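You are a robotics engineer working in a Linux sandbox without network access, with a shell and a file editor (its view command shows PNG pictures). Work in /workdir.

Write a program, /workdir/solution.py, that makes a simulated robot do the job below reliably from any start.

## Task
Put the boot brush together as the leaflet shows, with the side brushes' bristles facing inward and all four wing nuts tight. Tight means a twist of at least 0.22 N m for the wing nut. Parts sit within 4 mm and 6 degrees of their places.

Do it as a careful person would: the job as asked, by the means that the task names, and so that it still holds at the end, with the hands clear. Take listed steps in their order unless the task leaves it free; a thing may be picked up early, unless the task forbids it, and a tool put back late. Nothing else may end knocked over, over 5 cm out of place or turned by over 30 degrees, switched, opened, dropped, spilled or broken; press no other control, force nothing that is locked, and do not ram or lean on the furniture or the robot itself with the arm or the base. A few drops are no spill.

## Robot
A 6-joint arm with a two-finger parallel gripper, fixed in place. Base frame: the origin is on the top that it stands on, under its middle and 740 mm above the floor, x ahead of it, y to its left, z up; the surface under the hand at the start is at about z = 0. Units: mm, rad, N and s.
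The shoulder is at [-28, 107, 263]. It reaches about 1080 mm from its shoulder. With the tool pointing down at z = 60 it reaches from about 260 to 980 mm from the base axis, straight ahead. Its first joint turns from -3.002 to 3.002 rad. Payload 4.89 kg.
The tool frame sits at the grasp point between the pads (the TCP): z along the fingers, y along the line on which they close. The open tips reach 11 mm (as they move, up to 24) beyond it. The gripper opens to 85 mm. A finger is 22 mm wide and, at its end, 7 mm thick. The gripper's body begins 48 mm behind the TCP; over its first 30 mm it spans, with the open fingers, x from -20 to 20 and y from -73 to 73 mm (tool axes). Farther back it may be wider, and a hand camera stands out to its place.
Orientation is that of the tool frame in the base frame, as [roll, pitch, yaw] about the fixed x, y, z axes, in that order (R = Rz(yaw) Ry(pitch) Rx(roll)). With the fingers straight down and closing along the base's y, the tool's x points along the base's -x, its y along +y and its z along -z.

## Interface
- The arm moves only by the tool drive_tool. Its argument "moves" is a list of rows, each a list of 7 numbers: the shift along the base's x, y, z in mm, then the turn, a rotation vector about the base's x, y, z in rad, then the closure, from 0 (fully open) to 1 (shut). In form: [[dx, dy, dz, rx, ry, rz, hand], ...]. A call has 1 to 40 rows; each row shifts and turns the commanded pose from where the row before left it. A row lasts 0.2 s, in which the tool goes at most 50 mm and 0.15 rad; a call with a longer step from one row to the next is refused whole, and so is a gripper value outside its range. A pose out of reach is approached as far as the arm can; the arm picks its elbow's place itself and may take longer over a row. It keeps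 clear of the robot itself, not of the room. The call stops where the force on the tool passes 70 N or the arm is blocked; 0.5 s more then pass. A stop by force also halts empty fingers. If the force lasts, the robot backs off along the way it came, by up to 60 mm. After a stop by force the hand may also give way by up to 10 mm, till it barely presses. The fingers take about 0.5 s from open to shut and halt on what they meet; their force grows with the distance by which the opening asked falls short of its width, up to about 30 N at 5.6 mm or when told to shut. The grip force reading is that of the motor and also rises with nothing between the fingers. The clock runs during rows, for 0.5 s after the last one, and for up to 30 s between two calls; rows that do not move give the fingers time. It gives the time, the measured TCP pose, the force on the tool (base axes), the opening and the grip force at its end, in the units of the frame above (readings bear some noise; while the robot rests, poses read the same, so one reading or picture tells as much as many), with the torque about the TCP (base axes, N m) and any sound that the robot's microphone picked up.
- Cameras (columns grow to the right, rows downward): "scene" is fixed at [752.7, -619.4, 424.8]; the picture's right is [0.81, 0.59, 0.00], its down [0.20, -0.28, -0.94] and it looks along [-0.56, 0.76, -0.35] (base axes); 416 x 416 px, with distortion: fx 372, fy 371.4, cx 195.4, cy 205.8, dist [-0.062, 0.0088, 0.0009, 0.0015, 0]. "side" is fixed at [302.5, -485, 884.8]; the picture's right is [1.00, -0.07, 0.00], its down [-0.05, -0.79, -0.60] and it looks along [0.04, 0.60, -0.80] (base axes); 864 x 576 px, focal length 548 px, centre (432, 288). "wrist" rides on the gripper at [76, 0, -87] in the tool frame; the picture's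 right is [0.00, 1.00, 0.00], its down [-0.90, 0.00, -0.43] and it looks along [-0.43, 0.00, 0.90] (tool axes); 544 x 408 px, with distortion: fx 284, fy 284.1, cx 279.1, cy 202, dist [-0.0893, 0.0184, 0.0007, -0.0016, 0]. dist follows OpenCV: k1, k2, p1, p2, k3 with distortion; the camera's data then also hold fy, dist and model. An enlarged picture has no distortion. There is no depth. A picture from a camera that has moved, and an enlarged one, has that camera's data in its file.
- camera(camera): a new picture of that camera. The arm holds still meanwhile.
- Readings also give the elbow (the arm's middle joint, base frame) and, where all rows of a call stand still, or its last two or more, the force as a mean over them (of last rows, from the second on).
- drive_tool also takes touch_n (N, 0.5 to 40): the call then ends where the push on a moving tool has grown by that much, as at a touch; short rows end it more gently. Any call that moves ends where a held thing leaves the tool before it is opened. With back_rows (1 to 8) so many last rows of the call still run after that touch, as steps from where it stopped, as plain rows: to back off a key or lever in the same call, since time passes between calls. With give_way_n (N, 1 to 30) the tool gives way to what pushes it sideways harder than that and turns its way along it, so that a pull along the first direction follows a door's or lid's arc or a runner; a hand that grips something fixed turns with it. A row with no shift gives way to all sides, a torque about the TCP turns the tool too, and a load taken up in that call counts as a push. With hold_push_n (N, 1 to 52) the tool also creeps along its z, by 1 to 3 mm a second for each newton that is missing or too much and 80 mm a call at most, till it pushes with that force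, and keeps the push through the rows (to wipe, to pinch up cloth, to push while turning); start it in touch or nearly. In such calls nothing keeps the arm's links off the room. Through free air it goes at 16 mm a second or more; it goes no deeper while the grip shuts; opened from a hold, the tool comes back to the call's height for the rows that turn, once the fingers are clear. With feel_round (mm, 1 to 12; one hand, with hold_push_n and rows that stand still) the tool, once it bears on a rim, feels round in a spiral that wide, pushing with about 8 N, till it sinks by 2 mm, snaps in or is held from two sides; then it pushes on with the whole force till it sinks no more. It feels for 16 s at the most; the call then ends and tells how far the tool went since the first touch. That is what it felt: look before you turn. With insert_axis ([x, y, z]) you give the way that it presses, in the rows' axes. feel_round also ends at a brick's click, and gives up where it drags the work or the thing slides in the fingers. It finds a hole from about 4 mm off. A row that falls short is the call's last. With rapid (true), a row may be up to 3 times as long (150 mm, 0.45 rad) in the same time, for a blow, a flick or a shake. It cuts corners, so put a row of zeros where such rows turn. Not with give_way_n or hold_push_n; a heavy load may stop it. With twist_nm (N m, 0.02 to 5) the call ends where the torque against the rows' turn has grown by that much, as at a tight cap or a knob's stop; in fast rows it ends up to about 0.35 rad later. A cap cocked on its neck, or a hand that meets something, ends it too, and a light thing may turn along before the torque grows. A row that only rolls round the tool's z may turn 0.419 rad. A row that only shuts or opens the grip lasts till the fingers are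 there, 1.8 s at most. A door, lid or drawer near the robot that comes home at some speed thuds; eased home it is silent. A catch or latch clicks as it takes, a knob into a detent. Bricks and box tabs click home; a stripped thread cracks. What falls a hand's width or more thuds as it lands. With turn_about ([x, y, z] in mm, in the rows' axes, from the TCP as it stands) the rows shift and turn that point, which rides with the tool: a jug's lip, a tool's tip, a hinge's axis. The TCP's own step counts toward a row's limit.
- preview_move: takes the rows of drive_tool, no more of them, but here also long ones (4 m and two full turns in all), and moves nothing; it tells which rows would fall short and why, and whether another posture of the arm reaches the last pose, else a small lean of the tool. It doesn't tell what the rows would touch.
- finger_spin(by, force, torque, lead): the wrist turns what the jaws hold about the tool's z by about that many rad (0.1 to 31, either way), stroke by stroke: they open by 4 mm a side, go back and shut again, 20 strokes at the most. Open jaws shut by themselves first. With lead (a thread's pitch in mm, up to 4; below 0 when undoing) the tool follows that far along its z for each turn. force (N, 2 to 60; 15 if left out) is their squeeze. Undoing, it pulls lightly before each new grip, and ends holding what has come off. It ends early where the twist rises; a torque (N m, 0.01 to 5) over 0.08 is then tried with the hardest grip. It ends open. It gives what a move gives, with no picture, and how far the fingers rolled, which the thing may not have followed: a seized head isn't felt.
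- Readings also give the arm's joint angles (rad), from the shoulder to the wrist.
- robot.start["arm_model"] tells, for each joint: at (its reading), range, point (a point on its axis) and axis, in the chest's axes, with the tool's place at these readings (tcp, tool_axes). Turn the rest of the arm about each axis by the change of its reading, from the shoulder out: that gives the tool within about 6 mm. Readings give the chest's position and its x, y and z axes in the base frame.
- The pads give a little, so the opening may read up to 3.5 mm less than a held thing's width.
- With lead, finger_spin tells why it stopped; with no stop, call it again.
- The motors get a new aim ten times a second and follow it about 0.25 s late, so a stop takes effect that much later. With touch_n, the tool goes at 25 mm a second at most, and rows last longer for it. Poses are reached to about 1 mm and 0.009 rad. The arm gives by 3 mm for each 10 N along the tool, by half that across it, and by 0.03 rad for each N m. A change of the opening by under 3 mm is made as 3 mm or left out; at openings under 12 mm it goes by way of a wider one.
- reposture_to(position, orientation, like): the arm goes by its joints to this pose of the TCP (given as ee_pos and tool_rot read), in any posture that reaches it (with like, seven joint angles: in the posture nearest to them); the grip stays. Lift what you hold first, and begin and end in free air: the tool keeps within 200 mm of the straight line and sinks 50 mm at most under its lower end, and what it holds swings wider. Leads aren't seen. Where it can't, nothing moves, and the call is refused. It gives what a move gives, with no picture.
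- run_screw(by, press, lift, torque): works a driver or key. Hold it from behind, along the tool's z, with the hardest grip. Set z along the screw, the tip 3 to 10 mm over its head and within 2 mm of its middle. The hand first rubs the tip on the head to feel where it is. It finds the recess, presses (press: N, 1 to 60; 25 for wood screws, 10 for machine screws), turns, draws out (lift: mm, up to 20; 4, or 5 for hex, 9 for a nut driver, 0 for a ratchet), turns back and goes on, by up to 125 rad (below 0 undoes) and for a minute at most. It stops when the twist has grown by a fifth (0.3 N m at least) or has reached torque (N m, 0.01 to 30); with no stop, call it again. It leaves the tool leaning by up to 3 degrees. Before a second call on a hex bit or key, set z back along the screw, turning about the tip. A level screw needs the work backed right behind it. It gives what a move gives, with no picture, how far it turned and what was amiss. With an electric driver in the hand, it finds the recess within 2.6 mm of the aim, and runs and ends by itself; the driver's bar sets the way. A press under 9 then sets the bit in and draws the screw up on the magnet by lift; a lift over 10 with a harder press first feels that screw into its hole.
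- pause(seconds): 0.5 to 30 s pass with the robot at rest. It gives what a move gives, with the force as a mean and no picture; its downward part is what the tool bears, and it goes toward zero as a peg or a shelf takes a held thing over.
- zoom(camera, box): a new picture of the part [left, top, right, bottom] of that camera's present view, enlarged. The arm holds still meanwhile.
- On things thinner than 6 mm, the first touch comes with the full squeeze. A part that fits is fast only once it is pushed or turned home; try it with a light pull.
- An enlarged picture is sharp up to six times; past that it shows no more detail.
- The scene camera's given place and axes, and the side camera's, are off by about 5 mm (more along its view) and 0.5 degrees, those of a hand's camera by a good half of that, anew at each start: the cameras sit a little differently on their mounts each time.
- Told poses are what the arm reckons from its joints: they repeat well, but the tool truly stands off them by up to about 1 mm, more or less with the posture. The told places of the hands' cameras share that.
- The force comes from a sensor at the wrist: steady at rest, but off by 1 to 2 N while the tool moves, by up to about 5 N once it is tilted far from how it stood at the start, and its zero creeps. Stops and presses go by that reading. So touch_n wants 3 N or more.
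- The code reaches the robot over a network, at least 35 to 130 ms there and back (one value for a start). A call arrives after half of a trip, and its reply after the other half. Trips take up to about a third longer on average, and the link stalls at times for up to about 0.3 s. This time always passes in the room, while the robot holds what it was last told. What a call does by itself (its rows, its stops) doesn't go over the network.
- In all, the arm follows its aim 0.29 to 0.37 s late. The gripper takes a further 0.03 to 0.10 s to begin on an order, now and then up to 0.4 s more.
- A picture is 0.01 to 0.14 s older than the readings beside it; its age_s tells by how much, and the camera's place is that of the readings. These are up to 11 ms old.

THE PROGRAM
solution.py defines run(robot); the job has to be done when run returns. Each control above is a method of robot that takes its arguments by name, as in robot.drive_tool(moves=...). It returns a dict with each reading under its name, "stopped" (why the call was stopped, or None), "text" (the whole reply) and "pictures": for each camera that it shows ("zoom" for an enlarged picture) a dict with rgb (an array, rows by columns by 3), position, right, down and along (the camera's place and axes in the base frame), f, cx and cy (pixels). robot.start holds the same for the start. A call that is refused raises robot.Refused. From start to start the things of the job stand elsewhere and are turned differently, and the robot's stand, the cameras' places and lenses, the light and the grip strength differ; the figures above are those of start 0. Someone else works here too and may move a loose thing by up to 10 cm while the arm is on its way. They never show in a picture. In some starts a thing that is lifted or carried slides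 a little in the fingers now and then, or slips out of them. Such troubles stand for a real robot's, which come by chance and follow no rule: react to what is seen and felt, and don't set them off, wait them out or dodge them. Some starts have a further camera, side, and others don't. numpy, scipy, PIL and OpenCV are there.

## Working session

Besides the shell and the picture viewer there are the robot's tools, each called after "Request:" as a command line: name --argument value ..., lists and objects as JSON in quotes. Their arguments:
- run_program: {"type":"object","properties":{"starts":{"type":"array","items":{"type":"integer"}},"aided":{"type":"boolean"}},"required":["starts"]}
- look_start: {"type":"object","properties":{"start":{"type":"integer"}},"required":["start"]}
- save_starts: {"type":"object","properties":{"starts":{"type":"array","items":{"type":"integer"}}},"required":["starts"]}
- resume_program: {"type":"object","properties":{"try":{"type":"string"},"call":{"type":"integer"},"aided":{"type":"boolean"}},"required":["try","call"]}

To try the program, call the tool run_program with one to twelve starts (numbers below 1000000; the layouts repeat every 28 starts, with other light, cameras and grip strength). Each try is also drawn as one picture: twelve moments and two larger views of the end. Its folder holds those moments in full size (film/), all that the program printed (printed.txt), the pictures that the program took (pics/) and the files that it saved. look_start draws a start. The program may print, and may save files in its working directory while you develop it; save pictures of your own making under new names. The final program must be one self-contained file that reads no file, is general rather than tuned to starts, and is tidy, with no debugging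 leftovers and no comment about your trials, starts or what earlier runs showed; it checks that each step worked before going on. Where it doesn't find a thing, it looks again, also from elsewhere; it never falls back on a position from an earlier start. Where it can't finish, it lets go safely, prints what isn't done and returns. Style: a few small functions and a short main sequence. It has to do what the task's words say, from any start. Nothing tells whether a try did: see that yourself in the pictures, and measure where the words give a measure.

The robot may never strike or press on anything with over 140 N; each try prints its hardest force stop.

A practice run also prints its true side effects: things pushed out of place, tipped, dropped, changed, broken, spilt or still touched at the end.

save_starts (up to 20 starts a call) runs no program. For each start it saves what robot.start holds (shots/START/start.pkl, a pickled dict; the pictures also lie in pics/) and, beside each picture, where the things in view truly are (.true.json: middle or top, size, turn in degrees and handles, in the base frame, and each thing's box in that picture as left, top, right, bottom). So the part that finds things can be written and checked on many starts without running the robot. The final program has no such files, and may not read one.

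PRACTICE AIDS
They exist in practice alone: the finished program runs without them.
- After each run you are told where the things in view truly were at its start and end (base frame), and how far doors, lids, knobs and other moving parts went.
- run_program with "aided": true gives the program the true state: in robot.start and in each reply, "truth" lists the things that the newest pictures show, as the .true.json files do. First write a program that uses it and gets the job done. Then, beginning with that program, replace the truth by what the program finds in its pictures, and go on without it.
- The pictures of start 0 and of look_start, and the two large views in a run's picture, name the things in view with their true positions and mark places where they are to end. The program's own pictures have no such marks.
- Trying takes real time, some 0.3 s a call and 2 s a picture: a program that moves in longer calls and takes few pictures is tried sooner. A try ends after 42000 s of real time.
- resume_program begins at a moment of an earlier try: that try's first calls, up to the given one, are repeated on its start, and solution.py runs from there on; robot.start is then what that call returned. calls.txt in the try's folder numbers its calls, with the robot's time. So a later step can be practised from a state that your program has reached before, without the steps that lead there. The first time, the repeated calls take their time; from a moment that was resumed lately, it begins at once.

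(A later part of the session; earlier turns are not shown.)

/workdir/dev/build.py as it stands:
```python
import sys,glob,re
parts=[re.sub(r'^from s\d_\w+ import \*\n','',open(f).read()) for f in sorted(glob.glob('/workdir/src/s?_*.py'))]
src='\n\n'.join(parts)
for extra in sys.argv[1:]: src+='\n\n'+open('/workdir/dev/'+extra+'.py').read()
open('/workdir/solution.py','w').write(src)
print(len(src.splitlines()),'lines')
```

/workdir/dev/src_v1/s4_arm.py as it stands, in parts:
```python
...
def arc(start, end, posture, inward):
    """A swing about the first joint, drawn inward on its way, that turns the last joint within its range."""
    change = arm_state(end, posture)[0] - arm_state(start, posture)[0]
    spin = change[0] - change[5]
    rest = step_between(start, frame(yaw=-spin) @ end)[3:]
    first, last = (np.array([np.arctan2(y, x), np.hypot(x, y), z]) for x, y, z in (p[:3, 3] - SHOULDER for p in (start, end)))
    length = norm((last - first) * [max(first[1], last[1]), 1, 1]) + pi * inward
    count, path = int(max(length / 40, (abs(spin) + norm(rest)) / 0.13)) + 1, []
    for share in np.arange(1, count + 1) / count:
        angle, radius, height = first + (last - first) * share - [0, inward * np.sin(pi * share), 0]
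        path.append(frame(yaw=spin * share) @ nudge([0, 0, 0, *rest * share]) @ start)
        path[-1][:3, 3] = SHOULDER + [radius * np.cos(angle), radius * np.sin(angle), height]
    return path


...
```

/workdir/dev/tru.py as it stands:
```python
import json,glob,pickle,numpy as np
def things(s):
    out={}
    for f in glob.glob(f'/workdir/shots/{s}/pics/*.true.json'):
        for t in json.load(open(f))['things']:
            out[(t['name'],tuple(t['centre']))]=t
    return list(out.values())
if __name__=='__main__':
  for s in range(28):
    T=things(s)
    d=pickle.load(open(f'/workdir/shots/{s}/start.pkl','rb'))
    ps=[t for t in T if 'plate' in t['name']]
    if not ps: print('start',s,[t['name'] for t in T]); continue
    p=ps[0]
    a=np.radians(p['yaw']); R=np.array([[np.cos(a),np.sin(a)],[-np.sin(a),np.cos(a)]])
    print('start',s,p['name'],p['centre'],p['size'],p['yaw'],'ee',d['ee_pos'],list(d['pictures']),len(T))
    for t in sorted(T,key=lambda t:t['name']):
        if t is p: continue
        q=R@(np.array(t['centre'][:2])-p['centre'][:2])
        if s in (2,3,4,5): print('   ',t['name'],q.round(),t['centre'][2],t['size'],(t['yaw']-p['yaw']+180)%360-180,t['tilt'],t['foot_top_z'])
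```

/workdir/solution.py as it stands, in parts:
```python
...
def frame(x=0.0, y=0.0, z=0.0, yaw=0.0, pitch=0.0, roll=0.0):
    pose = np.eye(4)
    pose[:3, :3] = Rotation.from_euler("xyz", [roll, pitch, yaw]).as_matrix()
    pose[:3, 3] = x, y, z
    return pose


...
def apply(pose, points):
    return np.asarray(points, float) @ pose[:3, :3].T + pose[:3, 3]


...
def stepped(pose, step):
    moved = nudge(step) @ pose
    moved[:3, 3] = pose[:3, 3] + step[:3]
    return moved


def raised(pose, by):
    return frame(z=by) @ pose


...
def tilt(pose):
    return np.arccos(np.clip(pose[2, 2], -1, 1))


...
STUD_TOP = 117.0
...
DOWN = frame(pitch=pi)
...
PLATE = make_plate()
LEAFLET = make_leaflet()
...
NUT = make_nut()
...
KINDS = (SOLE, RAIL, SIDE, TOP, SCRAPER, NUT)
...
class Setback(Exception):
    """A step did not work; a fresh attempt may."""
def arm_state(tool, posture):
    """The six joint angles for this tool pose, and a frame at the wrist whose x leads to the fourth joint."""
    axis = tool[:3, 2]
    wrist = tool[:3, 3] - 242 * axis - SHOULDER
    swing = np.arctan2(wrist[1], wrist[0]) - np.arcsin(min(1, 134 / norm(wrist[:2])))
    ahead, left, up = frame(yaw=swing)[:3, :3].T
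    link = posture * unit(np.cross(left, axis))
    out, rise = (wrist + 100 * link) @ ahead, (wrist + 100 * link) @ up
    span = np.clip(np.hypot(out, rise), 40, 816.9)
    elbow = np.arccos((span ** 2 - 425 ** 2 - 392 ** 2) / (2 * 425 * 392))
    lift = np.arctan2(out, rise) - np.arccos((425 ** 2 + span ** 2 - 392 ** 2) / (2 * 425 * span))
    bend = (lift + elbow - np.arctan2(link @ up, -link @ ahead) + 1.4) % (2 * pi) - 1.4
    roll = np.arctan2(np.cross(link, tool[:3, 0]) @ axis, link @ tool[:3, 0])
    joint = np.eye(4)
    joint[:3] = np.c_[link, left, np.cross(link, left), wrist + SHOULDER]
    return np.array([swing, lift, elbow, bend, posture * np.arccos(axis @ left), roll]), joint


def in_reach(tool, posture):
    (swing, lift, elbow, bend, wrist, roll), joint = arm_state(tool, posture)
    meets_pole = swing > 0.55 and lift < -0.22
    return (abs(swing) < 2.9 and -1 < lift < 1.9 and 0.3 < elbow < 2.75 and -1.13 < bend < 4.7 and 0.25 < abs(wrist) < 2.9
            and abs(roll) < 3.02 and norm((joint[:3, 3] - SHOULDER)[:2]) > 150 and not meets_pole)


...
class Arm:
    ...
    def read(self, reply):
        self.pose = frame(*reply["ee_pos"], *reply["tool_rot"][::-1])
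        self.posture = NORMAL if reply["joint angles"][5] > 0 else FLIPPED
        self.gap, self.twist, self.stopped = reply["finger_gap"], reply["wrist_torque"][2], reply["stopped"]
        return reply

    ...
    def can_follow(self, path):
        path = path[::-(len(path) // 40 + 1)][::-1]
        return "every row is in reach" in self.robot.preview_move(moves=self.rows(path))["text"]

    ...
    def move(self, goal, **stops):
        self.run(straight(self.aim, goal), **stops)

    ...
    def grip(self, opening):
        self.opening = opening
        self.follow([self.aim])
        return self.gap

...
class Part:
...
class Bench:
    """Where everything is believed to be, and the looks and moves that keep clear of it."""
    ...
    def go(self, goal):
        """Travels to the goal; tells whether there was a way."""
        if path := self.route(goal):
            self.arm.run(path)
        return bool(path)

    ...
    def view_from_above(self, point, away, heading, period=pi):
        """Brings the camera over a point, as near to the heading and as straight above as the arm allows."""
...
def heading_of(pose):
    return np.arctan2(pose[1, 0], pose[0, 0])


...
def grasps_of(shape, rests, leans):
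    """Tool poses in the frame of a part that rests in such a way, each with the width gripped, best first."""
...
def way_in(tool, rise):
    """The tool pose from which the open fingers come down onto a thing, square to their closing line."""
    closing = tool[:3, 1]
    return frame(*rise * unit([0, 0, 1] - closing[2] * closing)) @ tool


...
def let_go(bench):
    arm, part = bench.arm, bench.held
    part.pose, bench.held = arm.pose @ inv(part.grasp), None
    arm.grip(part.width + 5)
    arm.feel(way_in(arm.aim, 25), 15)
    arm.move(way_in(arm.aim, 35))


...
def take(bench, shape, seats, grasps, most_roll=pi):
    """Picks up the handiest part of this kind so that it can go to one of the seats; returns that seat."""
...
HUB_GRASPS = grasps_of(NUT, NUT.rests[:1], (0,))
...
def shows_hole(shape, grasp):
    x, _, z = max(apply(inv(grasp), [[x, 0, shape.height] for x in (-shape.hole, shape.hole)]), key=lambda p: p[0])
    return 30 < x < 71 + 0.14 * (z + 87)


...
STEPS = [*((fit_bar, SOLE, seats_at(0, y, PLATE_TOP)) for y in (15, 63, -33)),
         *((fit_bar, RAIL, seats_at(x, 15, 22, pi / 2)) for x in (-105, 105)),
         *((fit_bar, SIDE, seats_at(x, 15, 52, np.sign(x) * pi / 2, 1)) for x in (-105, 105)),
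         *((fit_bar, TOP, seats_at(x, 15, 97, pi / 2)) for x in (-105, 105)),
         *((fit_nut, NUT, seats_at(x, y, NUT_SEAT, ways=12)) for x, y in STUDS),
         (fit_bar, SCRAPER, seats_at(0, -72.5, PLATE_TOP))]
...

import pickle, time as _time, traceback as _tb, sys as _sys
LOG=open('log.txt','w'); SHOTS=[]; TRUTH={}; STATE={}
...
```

```bash
cd /workdir; sed -i 's/+ pi \* inward$/+ pi * abs(inward)/' src/s4_arm.py; grep -n "abs(inward)" src/s4_arm.py; cat dev/lay.py | head -40; python3 - <<'E'
import sys; sys.path.insert(0,'/workdir/dev')
from tru import things
import collections
for s in range(28):
    T=things(s); c=collections.Counter(t['name'] for t in T)
    print(s,len(T),[ (t['centre'][:2],t['yaw']) for t in T if 'plate' in t['name']], end=' | ')
print([t for t in things(4) if 'nut' in t['name']][:2])
E
```

```text
55:    length = norm((last - first) * [max(first[1], last[1]), 1, 1]) + pi * abs(inward)
from tru import *
for s in range(28):
    T=things(s)
    d=pickle.load(open(f'/workdir/shots/{s}/start.pkl','rb'))
    m=d['arm_model']
    so=[t for t in T if t['name']=='sole brush']
    print(s,'j1',m['point'][0],d['chest position'],'sole',[(t['centre'][:2],int(t['yaw']),t['tilt'],int(np.hypot(t['centre'][0]-60,t['centre'][1]))) for t in so],'lying',sum(t['tilt']>45 for t in T if t['name']=='wing nut'),
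      'tilt',[(t['name'],t['tilt']) for t in T if t['tilt'] and t['name'] not in('sole brush','wing nut')])
0 16 [([329.0, 230.0], -45.0)] | 1 16 [([329.0, 230.0], -45.0)] | 2 14 [] | 3 16 [([329.0, 230.0], -45.0)] | 4 16 [([329.0, 230.0], -45.0)] | 5 14 [] | 6 16 [([395.0, -70.0], -90.0)] | 7 16 [([329.0, 230.0], -45.0)] | 8 14 [] | 9 16 [([329.0, 230.0], -45.0)] | 10 16 [] | 11 14 [] | 12 14 [] | 13 14 [] | 14 14 [] | 15 16 [([329.0, 230.0], -45.0)] | 16 16 [([329.0, 230.0], -45.0)] | 17 16 [([470.0, 88.0], -45.0)] | 18 16 [([395.0, -70.0], -90.0)] | 19 16 [([329.0, 230.0], -45.0)] | 20 16 [([329.0, 230.0], -45.0)] | 21 16 [([329.0, 230.0], -45.0)] | 22 16 [([364.0, 194.0], -45.0)] | 23 16 [([329.0, 230.0], -45.0)] | 24 16 [([364.0, 194.0], -45.0)] | 25 16 [([364.0, 194.0], -45.0)] | 26 16 [([329.0, 230.0], -45.0)] | 27 16 [([329.0, 230.0], -45.0)] | [{'name': 'wing nut', 'centre': [33.0, 389.0, 18.0], 'size': [42.0, 17.0, 21.0], 'yaw': -17.0, 'tilt': 90, 'foot_top_z': [9.0, 26.0], 'box': [129, 192, 141, 198]}, {'name': 'wing nut', 'centre': [178.0, 562.0, 8.0], 'size': [42.0, 17.0, 21.0], 'yaw': -29.0, 'tilt': 90, 'foot_top_z': [-6.0, 23.0]}]
```

```bash
cd /workdir; cat > dev/off.py <<'E'
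import sys,time; sys.path.insert(0,'/workdir/src')
from tru import things
src=open('/workdir/solution.py').read()
exec(src[:src.index('import pickle, time as _time')] if 'import pickle, time as _time' in src else src)
np.set_printoptions(suppress=True,precision=1,linewidth=200)
class Fake:
    Refused=RuntimeError
    def __init__(s): s.pose=frame(400,100,300)@DOWN; s.post=1; s.gap=85; s.start=s.reply(); s.flips=0; s.rows=0
    def reply(s): return dict(ee_pos=s.pose[:3,3].tolist(),tool_rot=Rotation.from_matrix(s.pose[:3,:3]).as_euler('xyz').tolist(),finger_gap=s.gap,wrist_torque=[0,0,0],stopped=None,text='',**{'joint angles':[0]*5+[s.post,0]})
    def drive_tool(s,moves,**k):
        for m in moves:
            assert norm(m[:3])<=50 and norm(m[3:6])<=.419,m
            s.pose=stepped(s.pose,np.array(m[:6])); s.gap=85*(1-m[6]); s.rows+=1
        return s.reply()
    def preview_move(s,moves):
        p=s.pose; ok=True
        for m in moves: p=stepped(p,np.array(m[:6])); ok&=bool(in_reach(p,s.post))
        return dict(text='every row is in reach' if ok else 'no')
    def reposture_to(s,**k): s.post*=-1; s.flips+=1; return s.reply()
Bench.look=lambda s,*a:None
K={k.name:k for k in KINDS}
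def bench_for(st,seed=0):
    rng=np.random.default_rng(seed+st); T=things(st); b=Bench(Fake())
    P=[t for t in T if 'plate' in t['name']]
    opts=[(329,230,-45),(395,-70,-90),(470,88,-45),(364,194,-45)]
    if P: x,y,a=*P[0]['centre'][:2],P[0]['yaw']
    else: x,y,a=min(opts,key=lambda o:min(norm(apply(frame(o[0],o[1],0,np.radians(o[2])),[0,-148,0])[:2]-t['centre'][:2]) for t in T if 'sole' in t['name']))
    b.plate=Part(PLATE,frame(x,y,9,np.radians(a)))
    L=[t for t in T if 'leaflet' in t['name']]
    b.leaflet=Part(LEAFLET,frame(*L[0]['centre'][:2],0,np.radians(L[0]['yaw'])) if L else b.plate.pose@frame(20,234,-9))
    for t in T:
        if t['name'] not in K: continue
        sh=K[t['name']]; z=9 if t['centre'][2]>12 else 0
        rest=sh.rests[1+rng.integers(2)] if sh is NUT and t['tilt']>45 else sh.rests[0]
        b.loose.append(Part(sh,frame(*t['centre'][:2],z,np.radians(t['yaw']))@rest.pose))
    return b
def pstr(b,p):
    P=inv(b.plate.pose); return '%s(%d,%d|%d|%d)'%(p.shape.name[:4],*apply(P,p.middle)[:2].round(),np.degrees(heading_of(P@p.pose)),np.degrees(tilt(p.pose)))
EV=[]
def inspect(b,part):
    h=heading_of(part.pose)
    for sign in (-1,1):
        if part.shape is NUT: b.view_from_above(part.middle+apply(frame(yaw=h),[0,sign*70,0]),120,h)
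        else: b.view_from_above(part.middle+apply(frame(yaw=h),[sign*40,sign*20,0]),150,h+pi/2)
def pick_up(b,part,*a,**k):
    tool=part.pose@part.grasp; b.arm.move(tool); b.arm.grip(part.width); b.held=part; b.arm.move(way_in(tool,50)); part.before=pstr(b,part); part.lean=tilt(tool@DOWN); part.tool=tool
_sd=set_down
def set_down(b,target):
    part=b.held; _sd(b,target)
    r=max(part.shape.rests,key=lambda r:r.pose[2,:3]@target[2,:3]+(.3 if r is part.shape.rests[0] else 0))
    part.pose=frame(*target[:2,3],9,heading_of(target))@r.pose
    EV.append('%s l%.1f>%s'%(part.before,part.lean,pstr(b,part)))
def job(st,seed=0):
    b=bench_for(st,seed); EV.clear(); t=time.time()
    for step,shape,seats in STEPS:
        try:
            seat=take(b,shape,seats,HUB_GRASPS,-2.38) if shape is NUT else take(b,shape,seats,[g for g in grasps_of(shape,shape.rests[:1],(0,.2,.4,.6)) if shows_hole(shape,g[0])])
            part=b.held
            if part.lean>.25: EV.append('%s lean %.1f'%(part.before,part.lean))
            for aside in sorted((-45,45),key=lambda y:norm(apply(seat,[0,y,0])[:2]-[0,-40])):
                if b.go(b.plate.pose@raised(seat,STUD_TOP+18-seat[2,3])@frame(y=aside)@part.grasp): break
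            else: raise Setback('no line up')
            b.arm.move(b.plate.pose@seat@part.grasp); let_go(b)
        except Setback as e:
            EV.append('FAIL %s: %s'%(e,[pstr(b,p) for p in b.loose if p.shape is shape])); b.held=None
            part=[p for p in b.loose if p.shape is shape][0]; seat=seats[0]; b.arm.move(raised(b.arm.aim,60))
        part.pose=b.plate.pose@seat; b.loose.remove(part); b.fitted.append(part)
    print(st,'%.0fs'%(time.time()-t),'flips',b.arm.robot.flips,'; '.join(EV),flush=True)
if __name__=='__main__':
    for st in map(int,sys.argv[1:]): job(st)
E
python3 dev/build.py; cd dev; (python3 off.py $(seq 0 2 27) > /tmp/o1 2>&1 & python3 off.py $(seq 1 2 27) > /tmp/o2 2>&1; wait); sort -n /tmp/o1 /tmp/o2 | cut -c1-330
```

```text
1099 lines
0 21s flips 1 FAIL no spacer rail can be taken: ['spac(-190,30|0|0)', 'spac(190,30|0|0)']; FAIL no spacer rail can be taken: ['spac(190,30|0|0)']
1 66s flips 1 spac(-190,30|0|0) l0.0>spac(280,-45|0|0); spac(280,-45|0|0) l0.0>spac(280,-45|0|0); spac(280,-45|0|0) l0.0>spac(280,-45|0|0); spac(280,-45|0|0) l0.0>spac(280,-45|0|0); spac(280,-45|0|0) l0.0>spac(280,-45|0|0); FAIL no spacer rail can be taken: ['spac(280,-45|0|0)', 'spac(190,30|0|0)']; spac(190,30|0|0) l0.0>spac(28
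2 20s flips 2 FAIL no spacer rail can be taken: ['spac(-242,51|-175|0)', 'spac(140,30|0|0)']; FAIL no spacer rail can be taken: ['spac(140,30|0|0)']; wing(-365,-105|35|89) l0.2>wing(-323,-100|100|0)
3 22s flips 1 FAIL no spacer rail can be taken: ['spac(-190,30|0|0)', 'spac(190,30|0|0)']; FAIL no spacer rail can be taken: ['spac(190,30|0|0)']; wing(-357,-104|2|89) l0.2>wing(-322,-102|145|0)
4 59s flips 2 spac(-190,30|0|0) l0.0>spac(200,-155|0|0); spac(200,-155|0|0) l0.0>spac(200,-155|0|0); spac(200,-155|0|0) l0.0>spac(200,-155|0|0); spac(200,-155|0|0) l0.0>spac(200,-155|0|0); spac(200,-155|0|0) l0.0>spac(200,-155|0|0); FAIL no spacer rail can be taken: ['spac(200,-155|0|0)', 'spac(190,30|0|0)']; spac(190,30|0|0) l0
5 25s flips 2 sole(-245,-212|0|0) lean 0.6; FAIL no sole brush can be taken: ['sole(0,-198|0|0)']; FAIL no spacer rail can be taken: ['spac(-190,-20|0|0)', 'spac(184,-39|-169|0)']; FAIL no spacer rail can be taken: ['spac(184,-39|-169|0)']; wing(-179,-151|-169|89) l0.4>wing(-203,-45|100|0); wing(-347,-126|122|89) l0.2>wing(-323,
6 63s flips 1 sole(0,-148|0|0) lean 0.6; sole(-245,-162|0|0) lean 0.4; spac(-190,30|0|0) l0.0>spac(280,-45|0|0); spac(280,-45|0|0) l0.0>spac(280,-45|0|0); spac(280,-45|0|0) l0.0>spac(280,-45|0|0); spac(280,-45|0|0) l0.0>spac(280,-45|0|0); spac(280,-45|0|0) l0.0>spac(280,-45|0|0); FAIL no spacer rail can be taken: ['spac(280,-45|
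7 22s flips 1 FAIL no spacer rail can be taken: ['spac(-190,30|0|0)', 'spac(190,30|0|0)']; FAIL no spacer rail can be taken: ['spac(190,30|0|0)']; wing(-173,-76|-134|89) l0.0>wing(-200,-89|0|89); wing(-200,-94|0|89) l0.2>wing(-202,-102|145|0); wing(-317,-79|115|89) l0.2>wing(-282,-102|145|0); wing(-374,-92|-98|89) l0.1>wing(-322
8 30s flips 1 FAIL no spacer rail can be taken: ['spac(-190,30|0|0)', 'spac(192,21|174|0)']; FAIL no spacer rail can be taken: ['spac(192,21|174|0)']; wing(-174,-60|-5|89) l0.4>wing(-202,8|145|0); wing(-246,-78|-133|89) l0.2>wing(-242,-102|124|0); wing(-352,-68|27|89) l0.2>wing(-322,-47|145|0); wing(-328,-235|124|89) l0.2>wing(-
9 22s flips 1 FAIL no spacer rail can be taken: ['spac(-192,49|-159|0)', 'spac(190,30|0|0)']; FAIL no spacer rail can be taken: ['spac(190,30|0|0)']; wing(-206,-75|76|89) l0.2>wing(-202,-47|124|0)
10 20s flips 1 FAIL no spacer rail can be taken: ['spac(-190,30|0|0)', 'spac(190,30|0|0)']; FAIL no spacer rail can be taken: ['spac(190,30|0|0)']; wing(-288,-100|-24|89) l0.2>wing(-242,-102|145|0); wing(-357,-78|141|89) l0.2>wing(-322,-102|145|0)
11 21s flips 1 FAIL no spacer rail can be taken: ['spac(-193,16|-178|0)', 'spac(181,38|5|0)']; FAIL no spacer rail can be taken: ['spac(181,38|5|0)']; wing(-337,-68|8|89) l0.2>wing(-322,-47|124|0); wing(-336,-215|-66|89) l0.2>wing(-322,-157|124|0)
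12 21s flips 1 FAIL no spacer rail can be taken: ['spac(-190,30|0|0)', 'spac(190,30|0|0)']; FAIL no spacer rail can be taken: ['spac(190,30|0|0)']; wing(-170,-87|62|89) l0.0>wing(-200,-89|0|89); wing(-200,-94|0|89) l0.2>wing(-202,-102|145|0); wing(-324,-103|-68|89) l0.2>wing(-322,-102|124|0); wing(-347,-214|69|89) l0.2>wing(-322
13 19s flips 1 sole(0,-148|0|0) lean 0.6; sole(-245,-162|0|0) lean 0.4; FAIL no spacer rail can be taken: ['spac(-190,21|2|0)', 'spac(190,7|-169|0)']; FAIL no spacer rail can be taken: ['spac(190,7|-169|0)']; wing(-231,-87|-55|89) l0.2>wing(-242,-47|145|0)
14 24s flips 1 sole(0,-147|0|0) lean 0.6; sole(-245,-162|0|0) lean 0.4; FAIL no spacer rail can be taken: ['spac(-190,30|0|0)', 'spac(190,30|0|0)']; FAIL no spacer rail can be taken: ['spac(190,30|0|0)']; wing(-235,-111|-109|89) l0.2>wing(-282,-102|145|0); wing(-395,-83|97|89) l0.2>wing(-322,-102|124|0)
15 27s flips 1 FAIL no spacer rail can be taken: ['spac(-190,30|0|0)', 'spac(190,30|0|0)']; FAIL no spacer rail can be taken: ['spac(190,30|0|0)']; wing(-173,-110|-122|89) l0.2>wing(-202,-102|145|0); wing(-354,-119|-178|89) l0.2>wing(-322,-157|145|0)
16 53s flips 1 spac(-190,30|0|0) l0.0>spac(200,-155|0|0); spac(200,-155|0|0) l0.0>spac(200,-155|0|0); spac(200,-155|0|0) l0.0>spac(200,-155|0|0); spac(200,-155|0|0) l0.0>spac(200,-155|0|0); spac(200,-155|0|0) l0.0>spac(200,-155|0|0); FAIL no spacer rail can be taken: ['spac(200,-155|0|0)', 'spac(190,30|0|0)']; spac(190,30|0|0) l
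17 70s flips 1 spac(-190,30|0|0) l0.0>spac(0,-155|0|0); spac(0,-155|0|0) l0.0>spac(0,-155|0|0); spac(0,-155|0|0) l0.0>spac(0,-155|0|0); spac(0,-155|0|0) l0.0>spac(0,-155|0|0); spac(0,-155|0|0) l0.0>spac(0,-155|0|0); FAIL no spacer rail can be taken: ['spac(0,-155|0|0)', 'spac(190,30|0|0)']; FAIL there is no place to look from: [
18 72s flips 1 sole(0,-148|0|0) lean 0.6; sole(-245,-162|0|0) lean 0.4; spac(-190,30|0|0) l0.0>spac(200,-155|0|0); spac(200,-155|0|0) l0.0>spac(200,-155|0|0); spac(200,-155|0|0) l0.0>spac(200,-155|0|0); spac(200,-155|0|0) l0.0>spac(200,-155|0|0); spac(200,-155|0|0) l0.0>spac(200,-155|0|0); spac(190,30|0|0) l0.0>spac(320,-100|135
19 52s flips 1 spac(-190,30|0|0) l0.0>spac(200,-155|0|0); spac(200,-155|0|0) l0.0>spac(200,-155|0|0); spac(200,-155|0|0) l0.0>spac(200,-155|0|0); spac(200,-155|0|0) l0.0>spac(200,-155|0|0); spac(200,-155|0|0) l0.0>spac(200,-155|0|0); FAIL no spacer rail can be taken: ['spac(200,-155|0|0)', 'spac(190,30|0|0)']; spac(190,30|0|0) l
20 53s flips 1 spac(-190,30|0|0) l0.0>spac(200,-155|0|0); spac(200,-155|0|0) l0.0>spac(200,-155|0|0); spac(200,-155|0|0) l0.0>spac(200,-155|0|0); spac(200,-155|0|0) l0.0>spac(200,-155|0|0); spac(200,-155|0|0) l0.0>spac(200,-155|0|0); FAIL no spacer rail can be taken: ['spac(200,-155|0|0)', 'spac(180,30|-168|0)']; spac(180,30|-16
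21 21s flips 1 FAIL no spacer rail can be taken: ['spac(-190,30|0|0)', 'spac(190,30|0|0)']; FAIL no spacer rail can be taken: ['spac(190,30|0|0)']; wing(-195,-105|87|89) l0.2>wing(-202,-102|124|0)
22 54s flips 3 sole(0,-147|0|0) lean 0.6; sole(-245,-162|0|0) lean 0.4; spac(-194,13|-168|0) l0.0>spac(320,-155|0|0); spac(320,-155|0|0) l0.0>spac(320,-155|0|0); spac(320,-155|0|0) l0.0>spac(320,-155|0|0); spac(320,-155|0|0) l0.0>spac(320,-155|0|0); spac(320,-155|0|0) l0.0>spac(320,-155|0|0); FAIL no spacer rail can be taken: ['
23 21s flips 1 FAIL no spacer rail can be taken: ['spac(-190,30|0|0)', 'spac(190,30|0|0)']; FAIL no spacer rail can be taken: ['spac(190,30|0|0)']; wing(-257,-78|134|89) l0.2>wing(-242,-102|145|0); wing(-346,-78|14|89) l0.2>wing(-322,-47|124|0)
24 19s flips 1 sole(0,-147|0|0) lean 0.6; sole(-245,-162|0|0) lean 0.4; FAIL no spacer rail can be taken: ['spac(-190,30|0|0)', 'spac(190,30|0|0)']; FAIL no spacer rail can be taken: ['spac(190,30|0|0)']; wing(-171,-81|-24|89) l0.1>wing(-203,-45|100|0); wing(-341,-205|171|89) l0.6>wing(-291,-100|90|89); wing(-286,-100|90|89) l0.
25 25s flips 1 sole(0,-147|0|0) lean 0.6; sole(-245,-162|0|0) lean 0.4; FAIL no spacer rail can be taken: ['spac(-190,30|0|0)', 'spac(190,30|0|0)']; FAIL no spacer rail can be taken: ['spac(190,30|0|0)']; wing(-275,5|21|89) l0.4>wing(-282,8|145|0); wing(-296,-88|178|89) l0.2>wing(-282,-102|124|0)
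26 48s flips 1 spac(-190,30|0|0) l0.0>spac(200,-155|0|0); spac(200,-155|0|0) l0.0>spac(200,-155|0|0); spac(200,-155|0|0) l0.0>spac(200,-155|0|0); spac(200,-155|0|0) l0.0>spac(200,-155|0|0); spac(200,-155|0|0) l0.0>spac(200,-155|0|0); FAIL no spacer rail can be taken: ['spac(200,-155|0|0)', 'spac(190,30|0|0)']; spac(190,30|0|0) l
27 48s flips 1 spac(-190,30|0|0) l0.0>spac(200,-155|0|0); spac(200,-155|0|0) l0.0>spac(200,-155|0|0); spac(200,-155|0|0) l0.0>spac(200,-155|0|0); spac(200,-155|0|0) l0.0>spac(200,-155|0|0); spac(200,-155|0|0) l0.0>spac(200,-155|0|0); FAIL no spacer rail can be taken: ['spac(200,-155|0|0)', 'spac(190,30|0|0)']; spac(190,30|0|0) l
```

```bash
cd /workdir; wc -l src/*.py; cat src/s1_geometry.py src/s2_models.py
```

```text
   86 src/s1_geometry.py
  135 src/s2_models.py
  169 src/s3_vision.py
  130 src/s4_arm.py
  191 src/s5_bench.py
  163 src/s6_handling.py
  168 src/s7_fitting.py
   50 src/s8_main.py
 1092 total
"""Assembles the boot brush.

The hand camera finds every part by matching a model of its edges. Poses are 4 x 4 matrices in the base
frame; lengths are in mm, angles in rad. The plate's frame has x along its long side, y away from the
scraper pins and z = 0 at its underside.
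"""
from itertools import islice, product
from types import SimpleNamespace

import cv2
import numpy as np
from numpy import pi
from numpy.linalg import inv, norm
from scipy.spatial.transform import Rotation


# ---------------------------------------------------------------- geometry

def frame(x=0.0, y=0.0, z=0.0, yaw=0.0, pitch=0.0, roll=0.0):
    pose = np.eye(4)
    pose[:3, :3] = Rotation.from_euler("xyz", [roll, pitch, yaw]).as_matrix()
    pose[:3, 3] = x, y, z
    return pose


def nudge(change):
    """The pose for a shift and a rotation vector."""
    pose = frame(*change[:3])
    pose[:3, :3] = Rotation.from_rotvec(change[3:]).as_matrix()
    return pose


def apply(pose, points):
    return np.asarray(points, float) @ pose[:3, :3].T + pose[:3, 3]


def unit(vectors):
    return vectors / np.maximum(norm(vectors, axis=-1, keepdims=True), 1e-9)


def step_between(start, end):
    """Shift and rotation vector, in base axes, that lead from one pose to another."""
    turn = Rotation.from_matrix(end[:3, :3] @ start[:3, :3].T).as_rotvec()
    return np.r_[end[:3, 3] - start[:3, 3], turn]


def stepped(pose, step):
    moved = nudge(step) @ pose
    moved[:3, 3] = pose[:3, 3] + step[:3]
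    return moved


def raised(pose, by):
    return frame(z=by) @ pose


def distance(first, second):
    return norm(first[:3, 3] - second[:3, 3])


def tilt(pose):
    return np.arccos(np.clip(pose[2, 2], -1, 1))


def box(x, y, z):
    """A box between these bounds, as the matrix that maps the cube from -1 to 1 onto it."""
    bounds = np.array([x, y, z], float)
    return frame(*bounds.mean(1)) @ np.diag([*np.ptp(bounds, axis=1) / 2, 1])


def corners(boxes):
    return (boxes @ np.array(list(product((-1, 1), (-1, 1), (-1, 1), (1,)))).T)[:, :3].swapaxes(1, 2).reshape(-1, 3)


def faces(block):
    planes = np.c_[np.vstack([np.eye(3), -np.eye(3)]), -np.ones(6)] @ inv(block)
    return planes / norm(planes[:, :3], axis=1, keepdims=True)


def clearance(first, second):
    """For each of the first boxes, its least gap to the second ones along a separating axis."""
    a, b = np.broadcast_arrays(first[:, None, :3].swapaxes(2, 3), second[None, :, :3].swapaxes(2, 3))
    crossed = np.cross(unit(a[:, :, :3, None]), unit(b[:, :, None, :3])).reshape(*a.shape[:2], 9, 3)
    axes = unit(np.concatenate([a[:, :, :3], b[:, :, :3], crossed + 1e-6], 2))
    spans = np.abs(axes @ np.concatenate([a[:, :, :3], b[:, :, :3], b[:, :, 3:] - a[:, :, 3:]], 2).swapaxes(2, 3))
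    return (spans[..., 6] - spans[..., :6].sum(-1)).max(2).min(1)
from s1_geometry import *
# ---------------------------------------------------------------- models of the parts and the hand

BOARD_TOP = 9.0
PLATE_TOP = 8.0
STUD_TOP = 117.0
STUDS = list(product((-105, 105), (-33, 63)))
PINS = [(x, y, STUD_TOP) for x, y in STUDS] + [(-105, 15, 19), (105, 15, 19), (-60, -72.5, 33), (60, -72.5, 33)]
DOWN = frame(pitch=pi)


def circle(radius, x=0.0, y=0.0, sides=24):
    angles = np.arange(sides) * 2 * pi / sides
    return np.c_[x + radius * np.cos(angles), y + radius * np.sin(angles)]


def rectangle(length, width):
    return np.array([[1, 1], [-1, 1], [-1, -1], [1, -1]]) * [length / 2, width / 2]


class Shape:
    """A rigid thing: sampled edges to match, convex solids that hide edges, boxes to keep clear of, ways to rest.

    A row of `edges` holds a point, the tangent, the normals of the two faces, whether the edge shows
    only as an outline, and its weight.
    """

    def __init__(self, name, boxes, **facts):
        self.name, self.boxes = name, np.array(boxes)
        self.edges, self.hull, self.solids, self.rests = np.zeros((0, 14)), np.zeros((0, 3)), [], []
        vars(self).update(facts)

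    def add_prism(self, polygon, low, high, weights, pose=np.eye(4), spacing=4.0, solid=True):
        """The weights are those of the top rim, the bottom rim and the upright outlines."""
        following = np.roll(polygon, -1, 0)
        normals = np.c_[unit(following - polygon)[:, ::-1] * [1, -1], np.zeros(len(polygon))] * solid
        up, rows = np.array([0, 0, 1]), []
        for a, b, normal, previous in zip(polygon, following, normals, np.roll(normals, 1, 0)):
            lines = [((*a, high), (*b, high), up, normal, 0), ((*a, low), (*b, low), -up, normal, 0),
                     ((*a, low), (*a, high), previous, normal, 1)]
            for (start, end, first, second, outline), weight in zip(lines, weights):
                start, end = apply(pose, [start, end])
                count = max(1, round(norm(end - start) / spacing)) if weight else 0
                rows += [[*start + (end - start) * (k + 0.5) / count, *unit(end - start),
                          *pose[:3, :3] @ first, *pose[:3, :3] @ second, outline, weight] for k in range(count)]
        self.edges = np.vstack([self.edges, *rows])
        self.hull = np.vstack([self.hull, apply(pose, [(*point, z) for point in polygon for z in (low, high)])])
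        if solid:
            sides = np.c_[normals, -(normals[:, :2] * polygon).sum(1)]
            self.solids.append(np.vstack([sides, [0, 0, 1, -high], [0, 0, -1, low]]) @ inv(pose))
        return self

    def grounded(self, pose):
        """The pose shifted so that the thing stands on z = 0, centred on the origin."""
        points = apply(pose, self.hull)
        return frame(*-(points.min(0) + points.max(0))[:2] / 2, -points[:, 2].min()) @ pose

    def resting(self, turn, tips, width=None, tip_over=0.0):
        """A way to lie on a flat top, to be gripped along the top's y.

        `tips` are heights for the fingertips, `width` is the thing's width between them, and `tip_over`
        is a roll about the top's x after which the thing falls on toward upright.
        """
        pose = self.grounded(turn)
        return SimpleNamespace(pose=pose, tips=tips, width=width or np.ptp(apply(pose, self.hull)[:, 1]), tip_over=tip_over)


def make_bar(name, count, size, hole, rests, bristles=()):
    """A bar along x with two upright holes; its frame lies on its underside, midway between them."""
    length, width, height = size
    body = box((-length / 2, length / 2), (-width / 2, width / 2), (0, height))
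    bar = Shape(name, [body, *bristles], count=count, height=height, hole=hole)
    bar.add_prism(rectangle(length - 0.3, width - 0.3), 0.3, height - 0.2, (1, 0.3, 0.5))
    for x in (-hole, hole):
        bar.add_prism(circle(4.9, x, sides=16), 0, height, (1.5, 1.5, 0), solid=False)
    bar.solids += [faces(block) for block in bristles]
    bar.hull = corners(bar.boxes)
    bar.rests = [bar.resting(frame(roll=roll), *facts) for roll, *facts in rests]
    return bar


def make_nut():
    """The wings spread along x; the frame lies on the underside of the hub."""
    nut = Shape("wing nut", [box((-8.3, 8.3), (-8.3, 8.3), (0, 12.5)), box((-20.3, 20.3), (-1.8, 1.8), (4.5, 20.5))],
                count=4, height=12.5, hole=0)
    nut.add_prism(circle(8.3, sides=36), 0.3, 12.2, (1, 1, 1), spacing=1.5)
    nut.add_prism(circle(4.4), 0, 12.5, (1, 1, 0), solid=False)
    wing = np.array([(8.3, 3), (13.7, 4.5), (20.3, 13), (20, 19.5), (17.65, 20.5), (13.7, 20.2), (8.3, 12.85)])
    for yaw in (0, pi):
        nut.add_prism(wing, -1.75, 1.75, (1, 1, 1), frame(yaw=yaw, roll=pi / 2), spacing=1.5)
    lying = [frame(roll=pi / 2) @ frame(yaw=spin) for spin in (-0.33, 0.33)]
    nut.rests = [nut.resting(np.eye(4), (3.5,)), *(nut.resting(turn, (1.5,)) for turn in (*lying, frame(roll=2.255)))]
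    return nut


def make_plate():
    posts = [box((x - 4, x + 4), (y - 4, y + 4), (0, top)) for x, y, top in PINS]
    plate = Shape("plate", [box((-135, 135), (-87, 87), (0, PLATE_TOP)), *posts])
    plate.add_prism(rectangle(270, 174), 0, 6.3, (1, 0, 0), spacing=6)
    for x, y, top in PINS:
        plate.add_prism(circle(3, x, y, 20), top - 1, top, (1, 0, 0))
        plate.add_prism(circle(3.9, x, y, 48), 6.6, top - 2, (0, 0, 1), spacing=6)
    return plate


def make_leaflet():
    panel = frame(y=-96, roll=-pi / 6) @ box((-210, 210), (0, 150), (0, 306))
    return Shape("leaflet", [panel]).add_prism(np.array([(-96, 0), (96, 0), (57, 265)]), -210, 210, (1, 1, 1),
                                               frame(yaw=pi / 2, roll=pi / 2), spacing=8)


PLATE = make_plate()
LEAFLET = make_leaflet()
SOLE = make_bar("sole brush", 3, (234, 36, 14), 105, [(0, (17, 24), 30)], [box((-86, 86), (-15, 15), (14, 38))])
RAIL = make_bar("spacer rail", 2, (136, 28, 30), 48, [(0, (16, 22))])
SIDE = make_bar("side brush", 2, (136, 24, 45), 48, [(0, (18, 29))], [box((-62, 62), (12, 42), (4, 41))])
TOP = make_bar("top bar", 2, (136, 28, 12), 48, [(0, (2.5,))])
SCRAPER = make_bar("mud scraper bar", 1, (150, 16, 40), 60, [(0, (18, 26))])
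NUT = make_nut()
STUD = Shape("stud", []).add_prism(circle(3), -1, 0, (1, 0, 0))
KINDS = (SOLE, RAIL, SIDE, TOP, SCRAPER, NUT)


def fingertip(gap):
    """How far the fingertips reach beyond the TCP at this opening."""
    return np.sqrt(57.5 ** 2 - (gap / 2 - 5.5) ** 2) - 33.3


def hand_boxes(gap):
    """The hand in the tool frame: the two pads first, then their links, the body and the camera."""
    pad, tip = gap / 2, fingertip(gap)
    finger = [box((-11, 11), (pad, pad + 7), (tip - 38, tip)), box((-8, 8), (pad + 7, pad + 13.5), (tip - 39, tip - 15)),
              box((-18, 18), (pad + 1, pad + 31), (tip - 66, tip - 34)), box((-20, 20), (0, 63 + pad / 4), (-86, -46))]
    fingers = [frame(yaw=yaw) @ block for block in finger for yaw in (0, pi)]
    return np.array([*fingers, box((-38, 38), (-42, 42), (-170, -76)), box((38, 100), (-20, 20), (-125, -78))])
```

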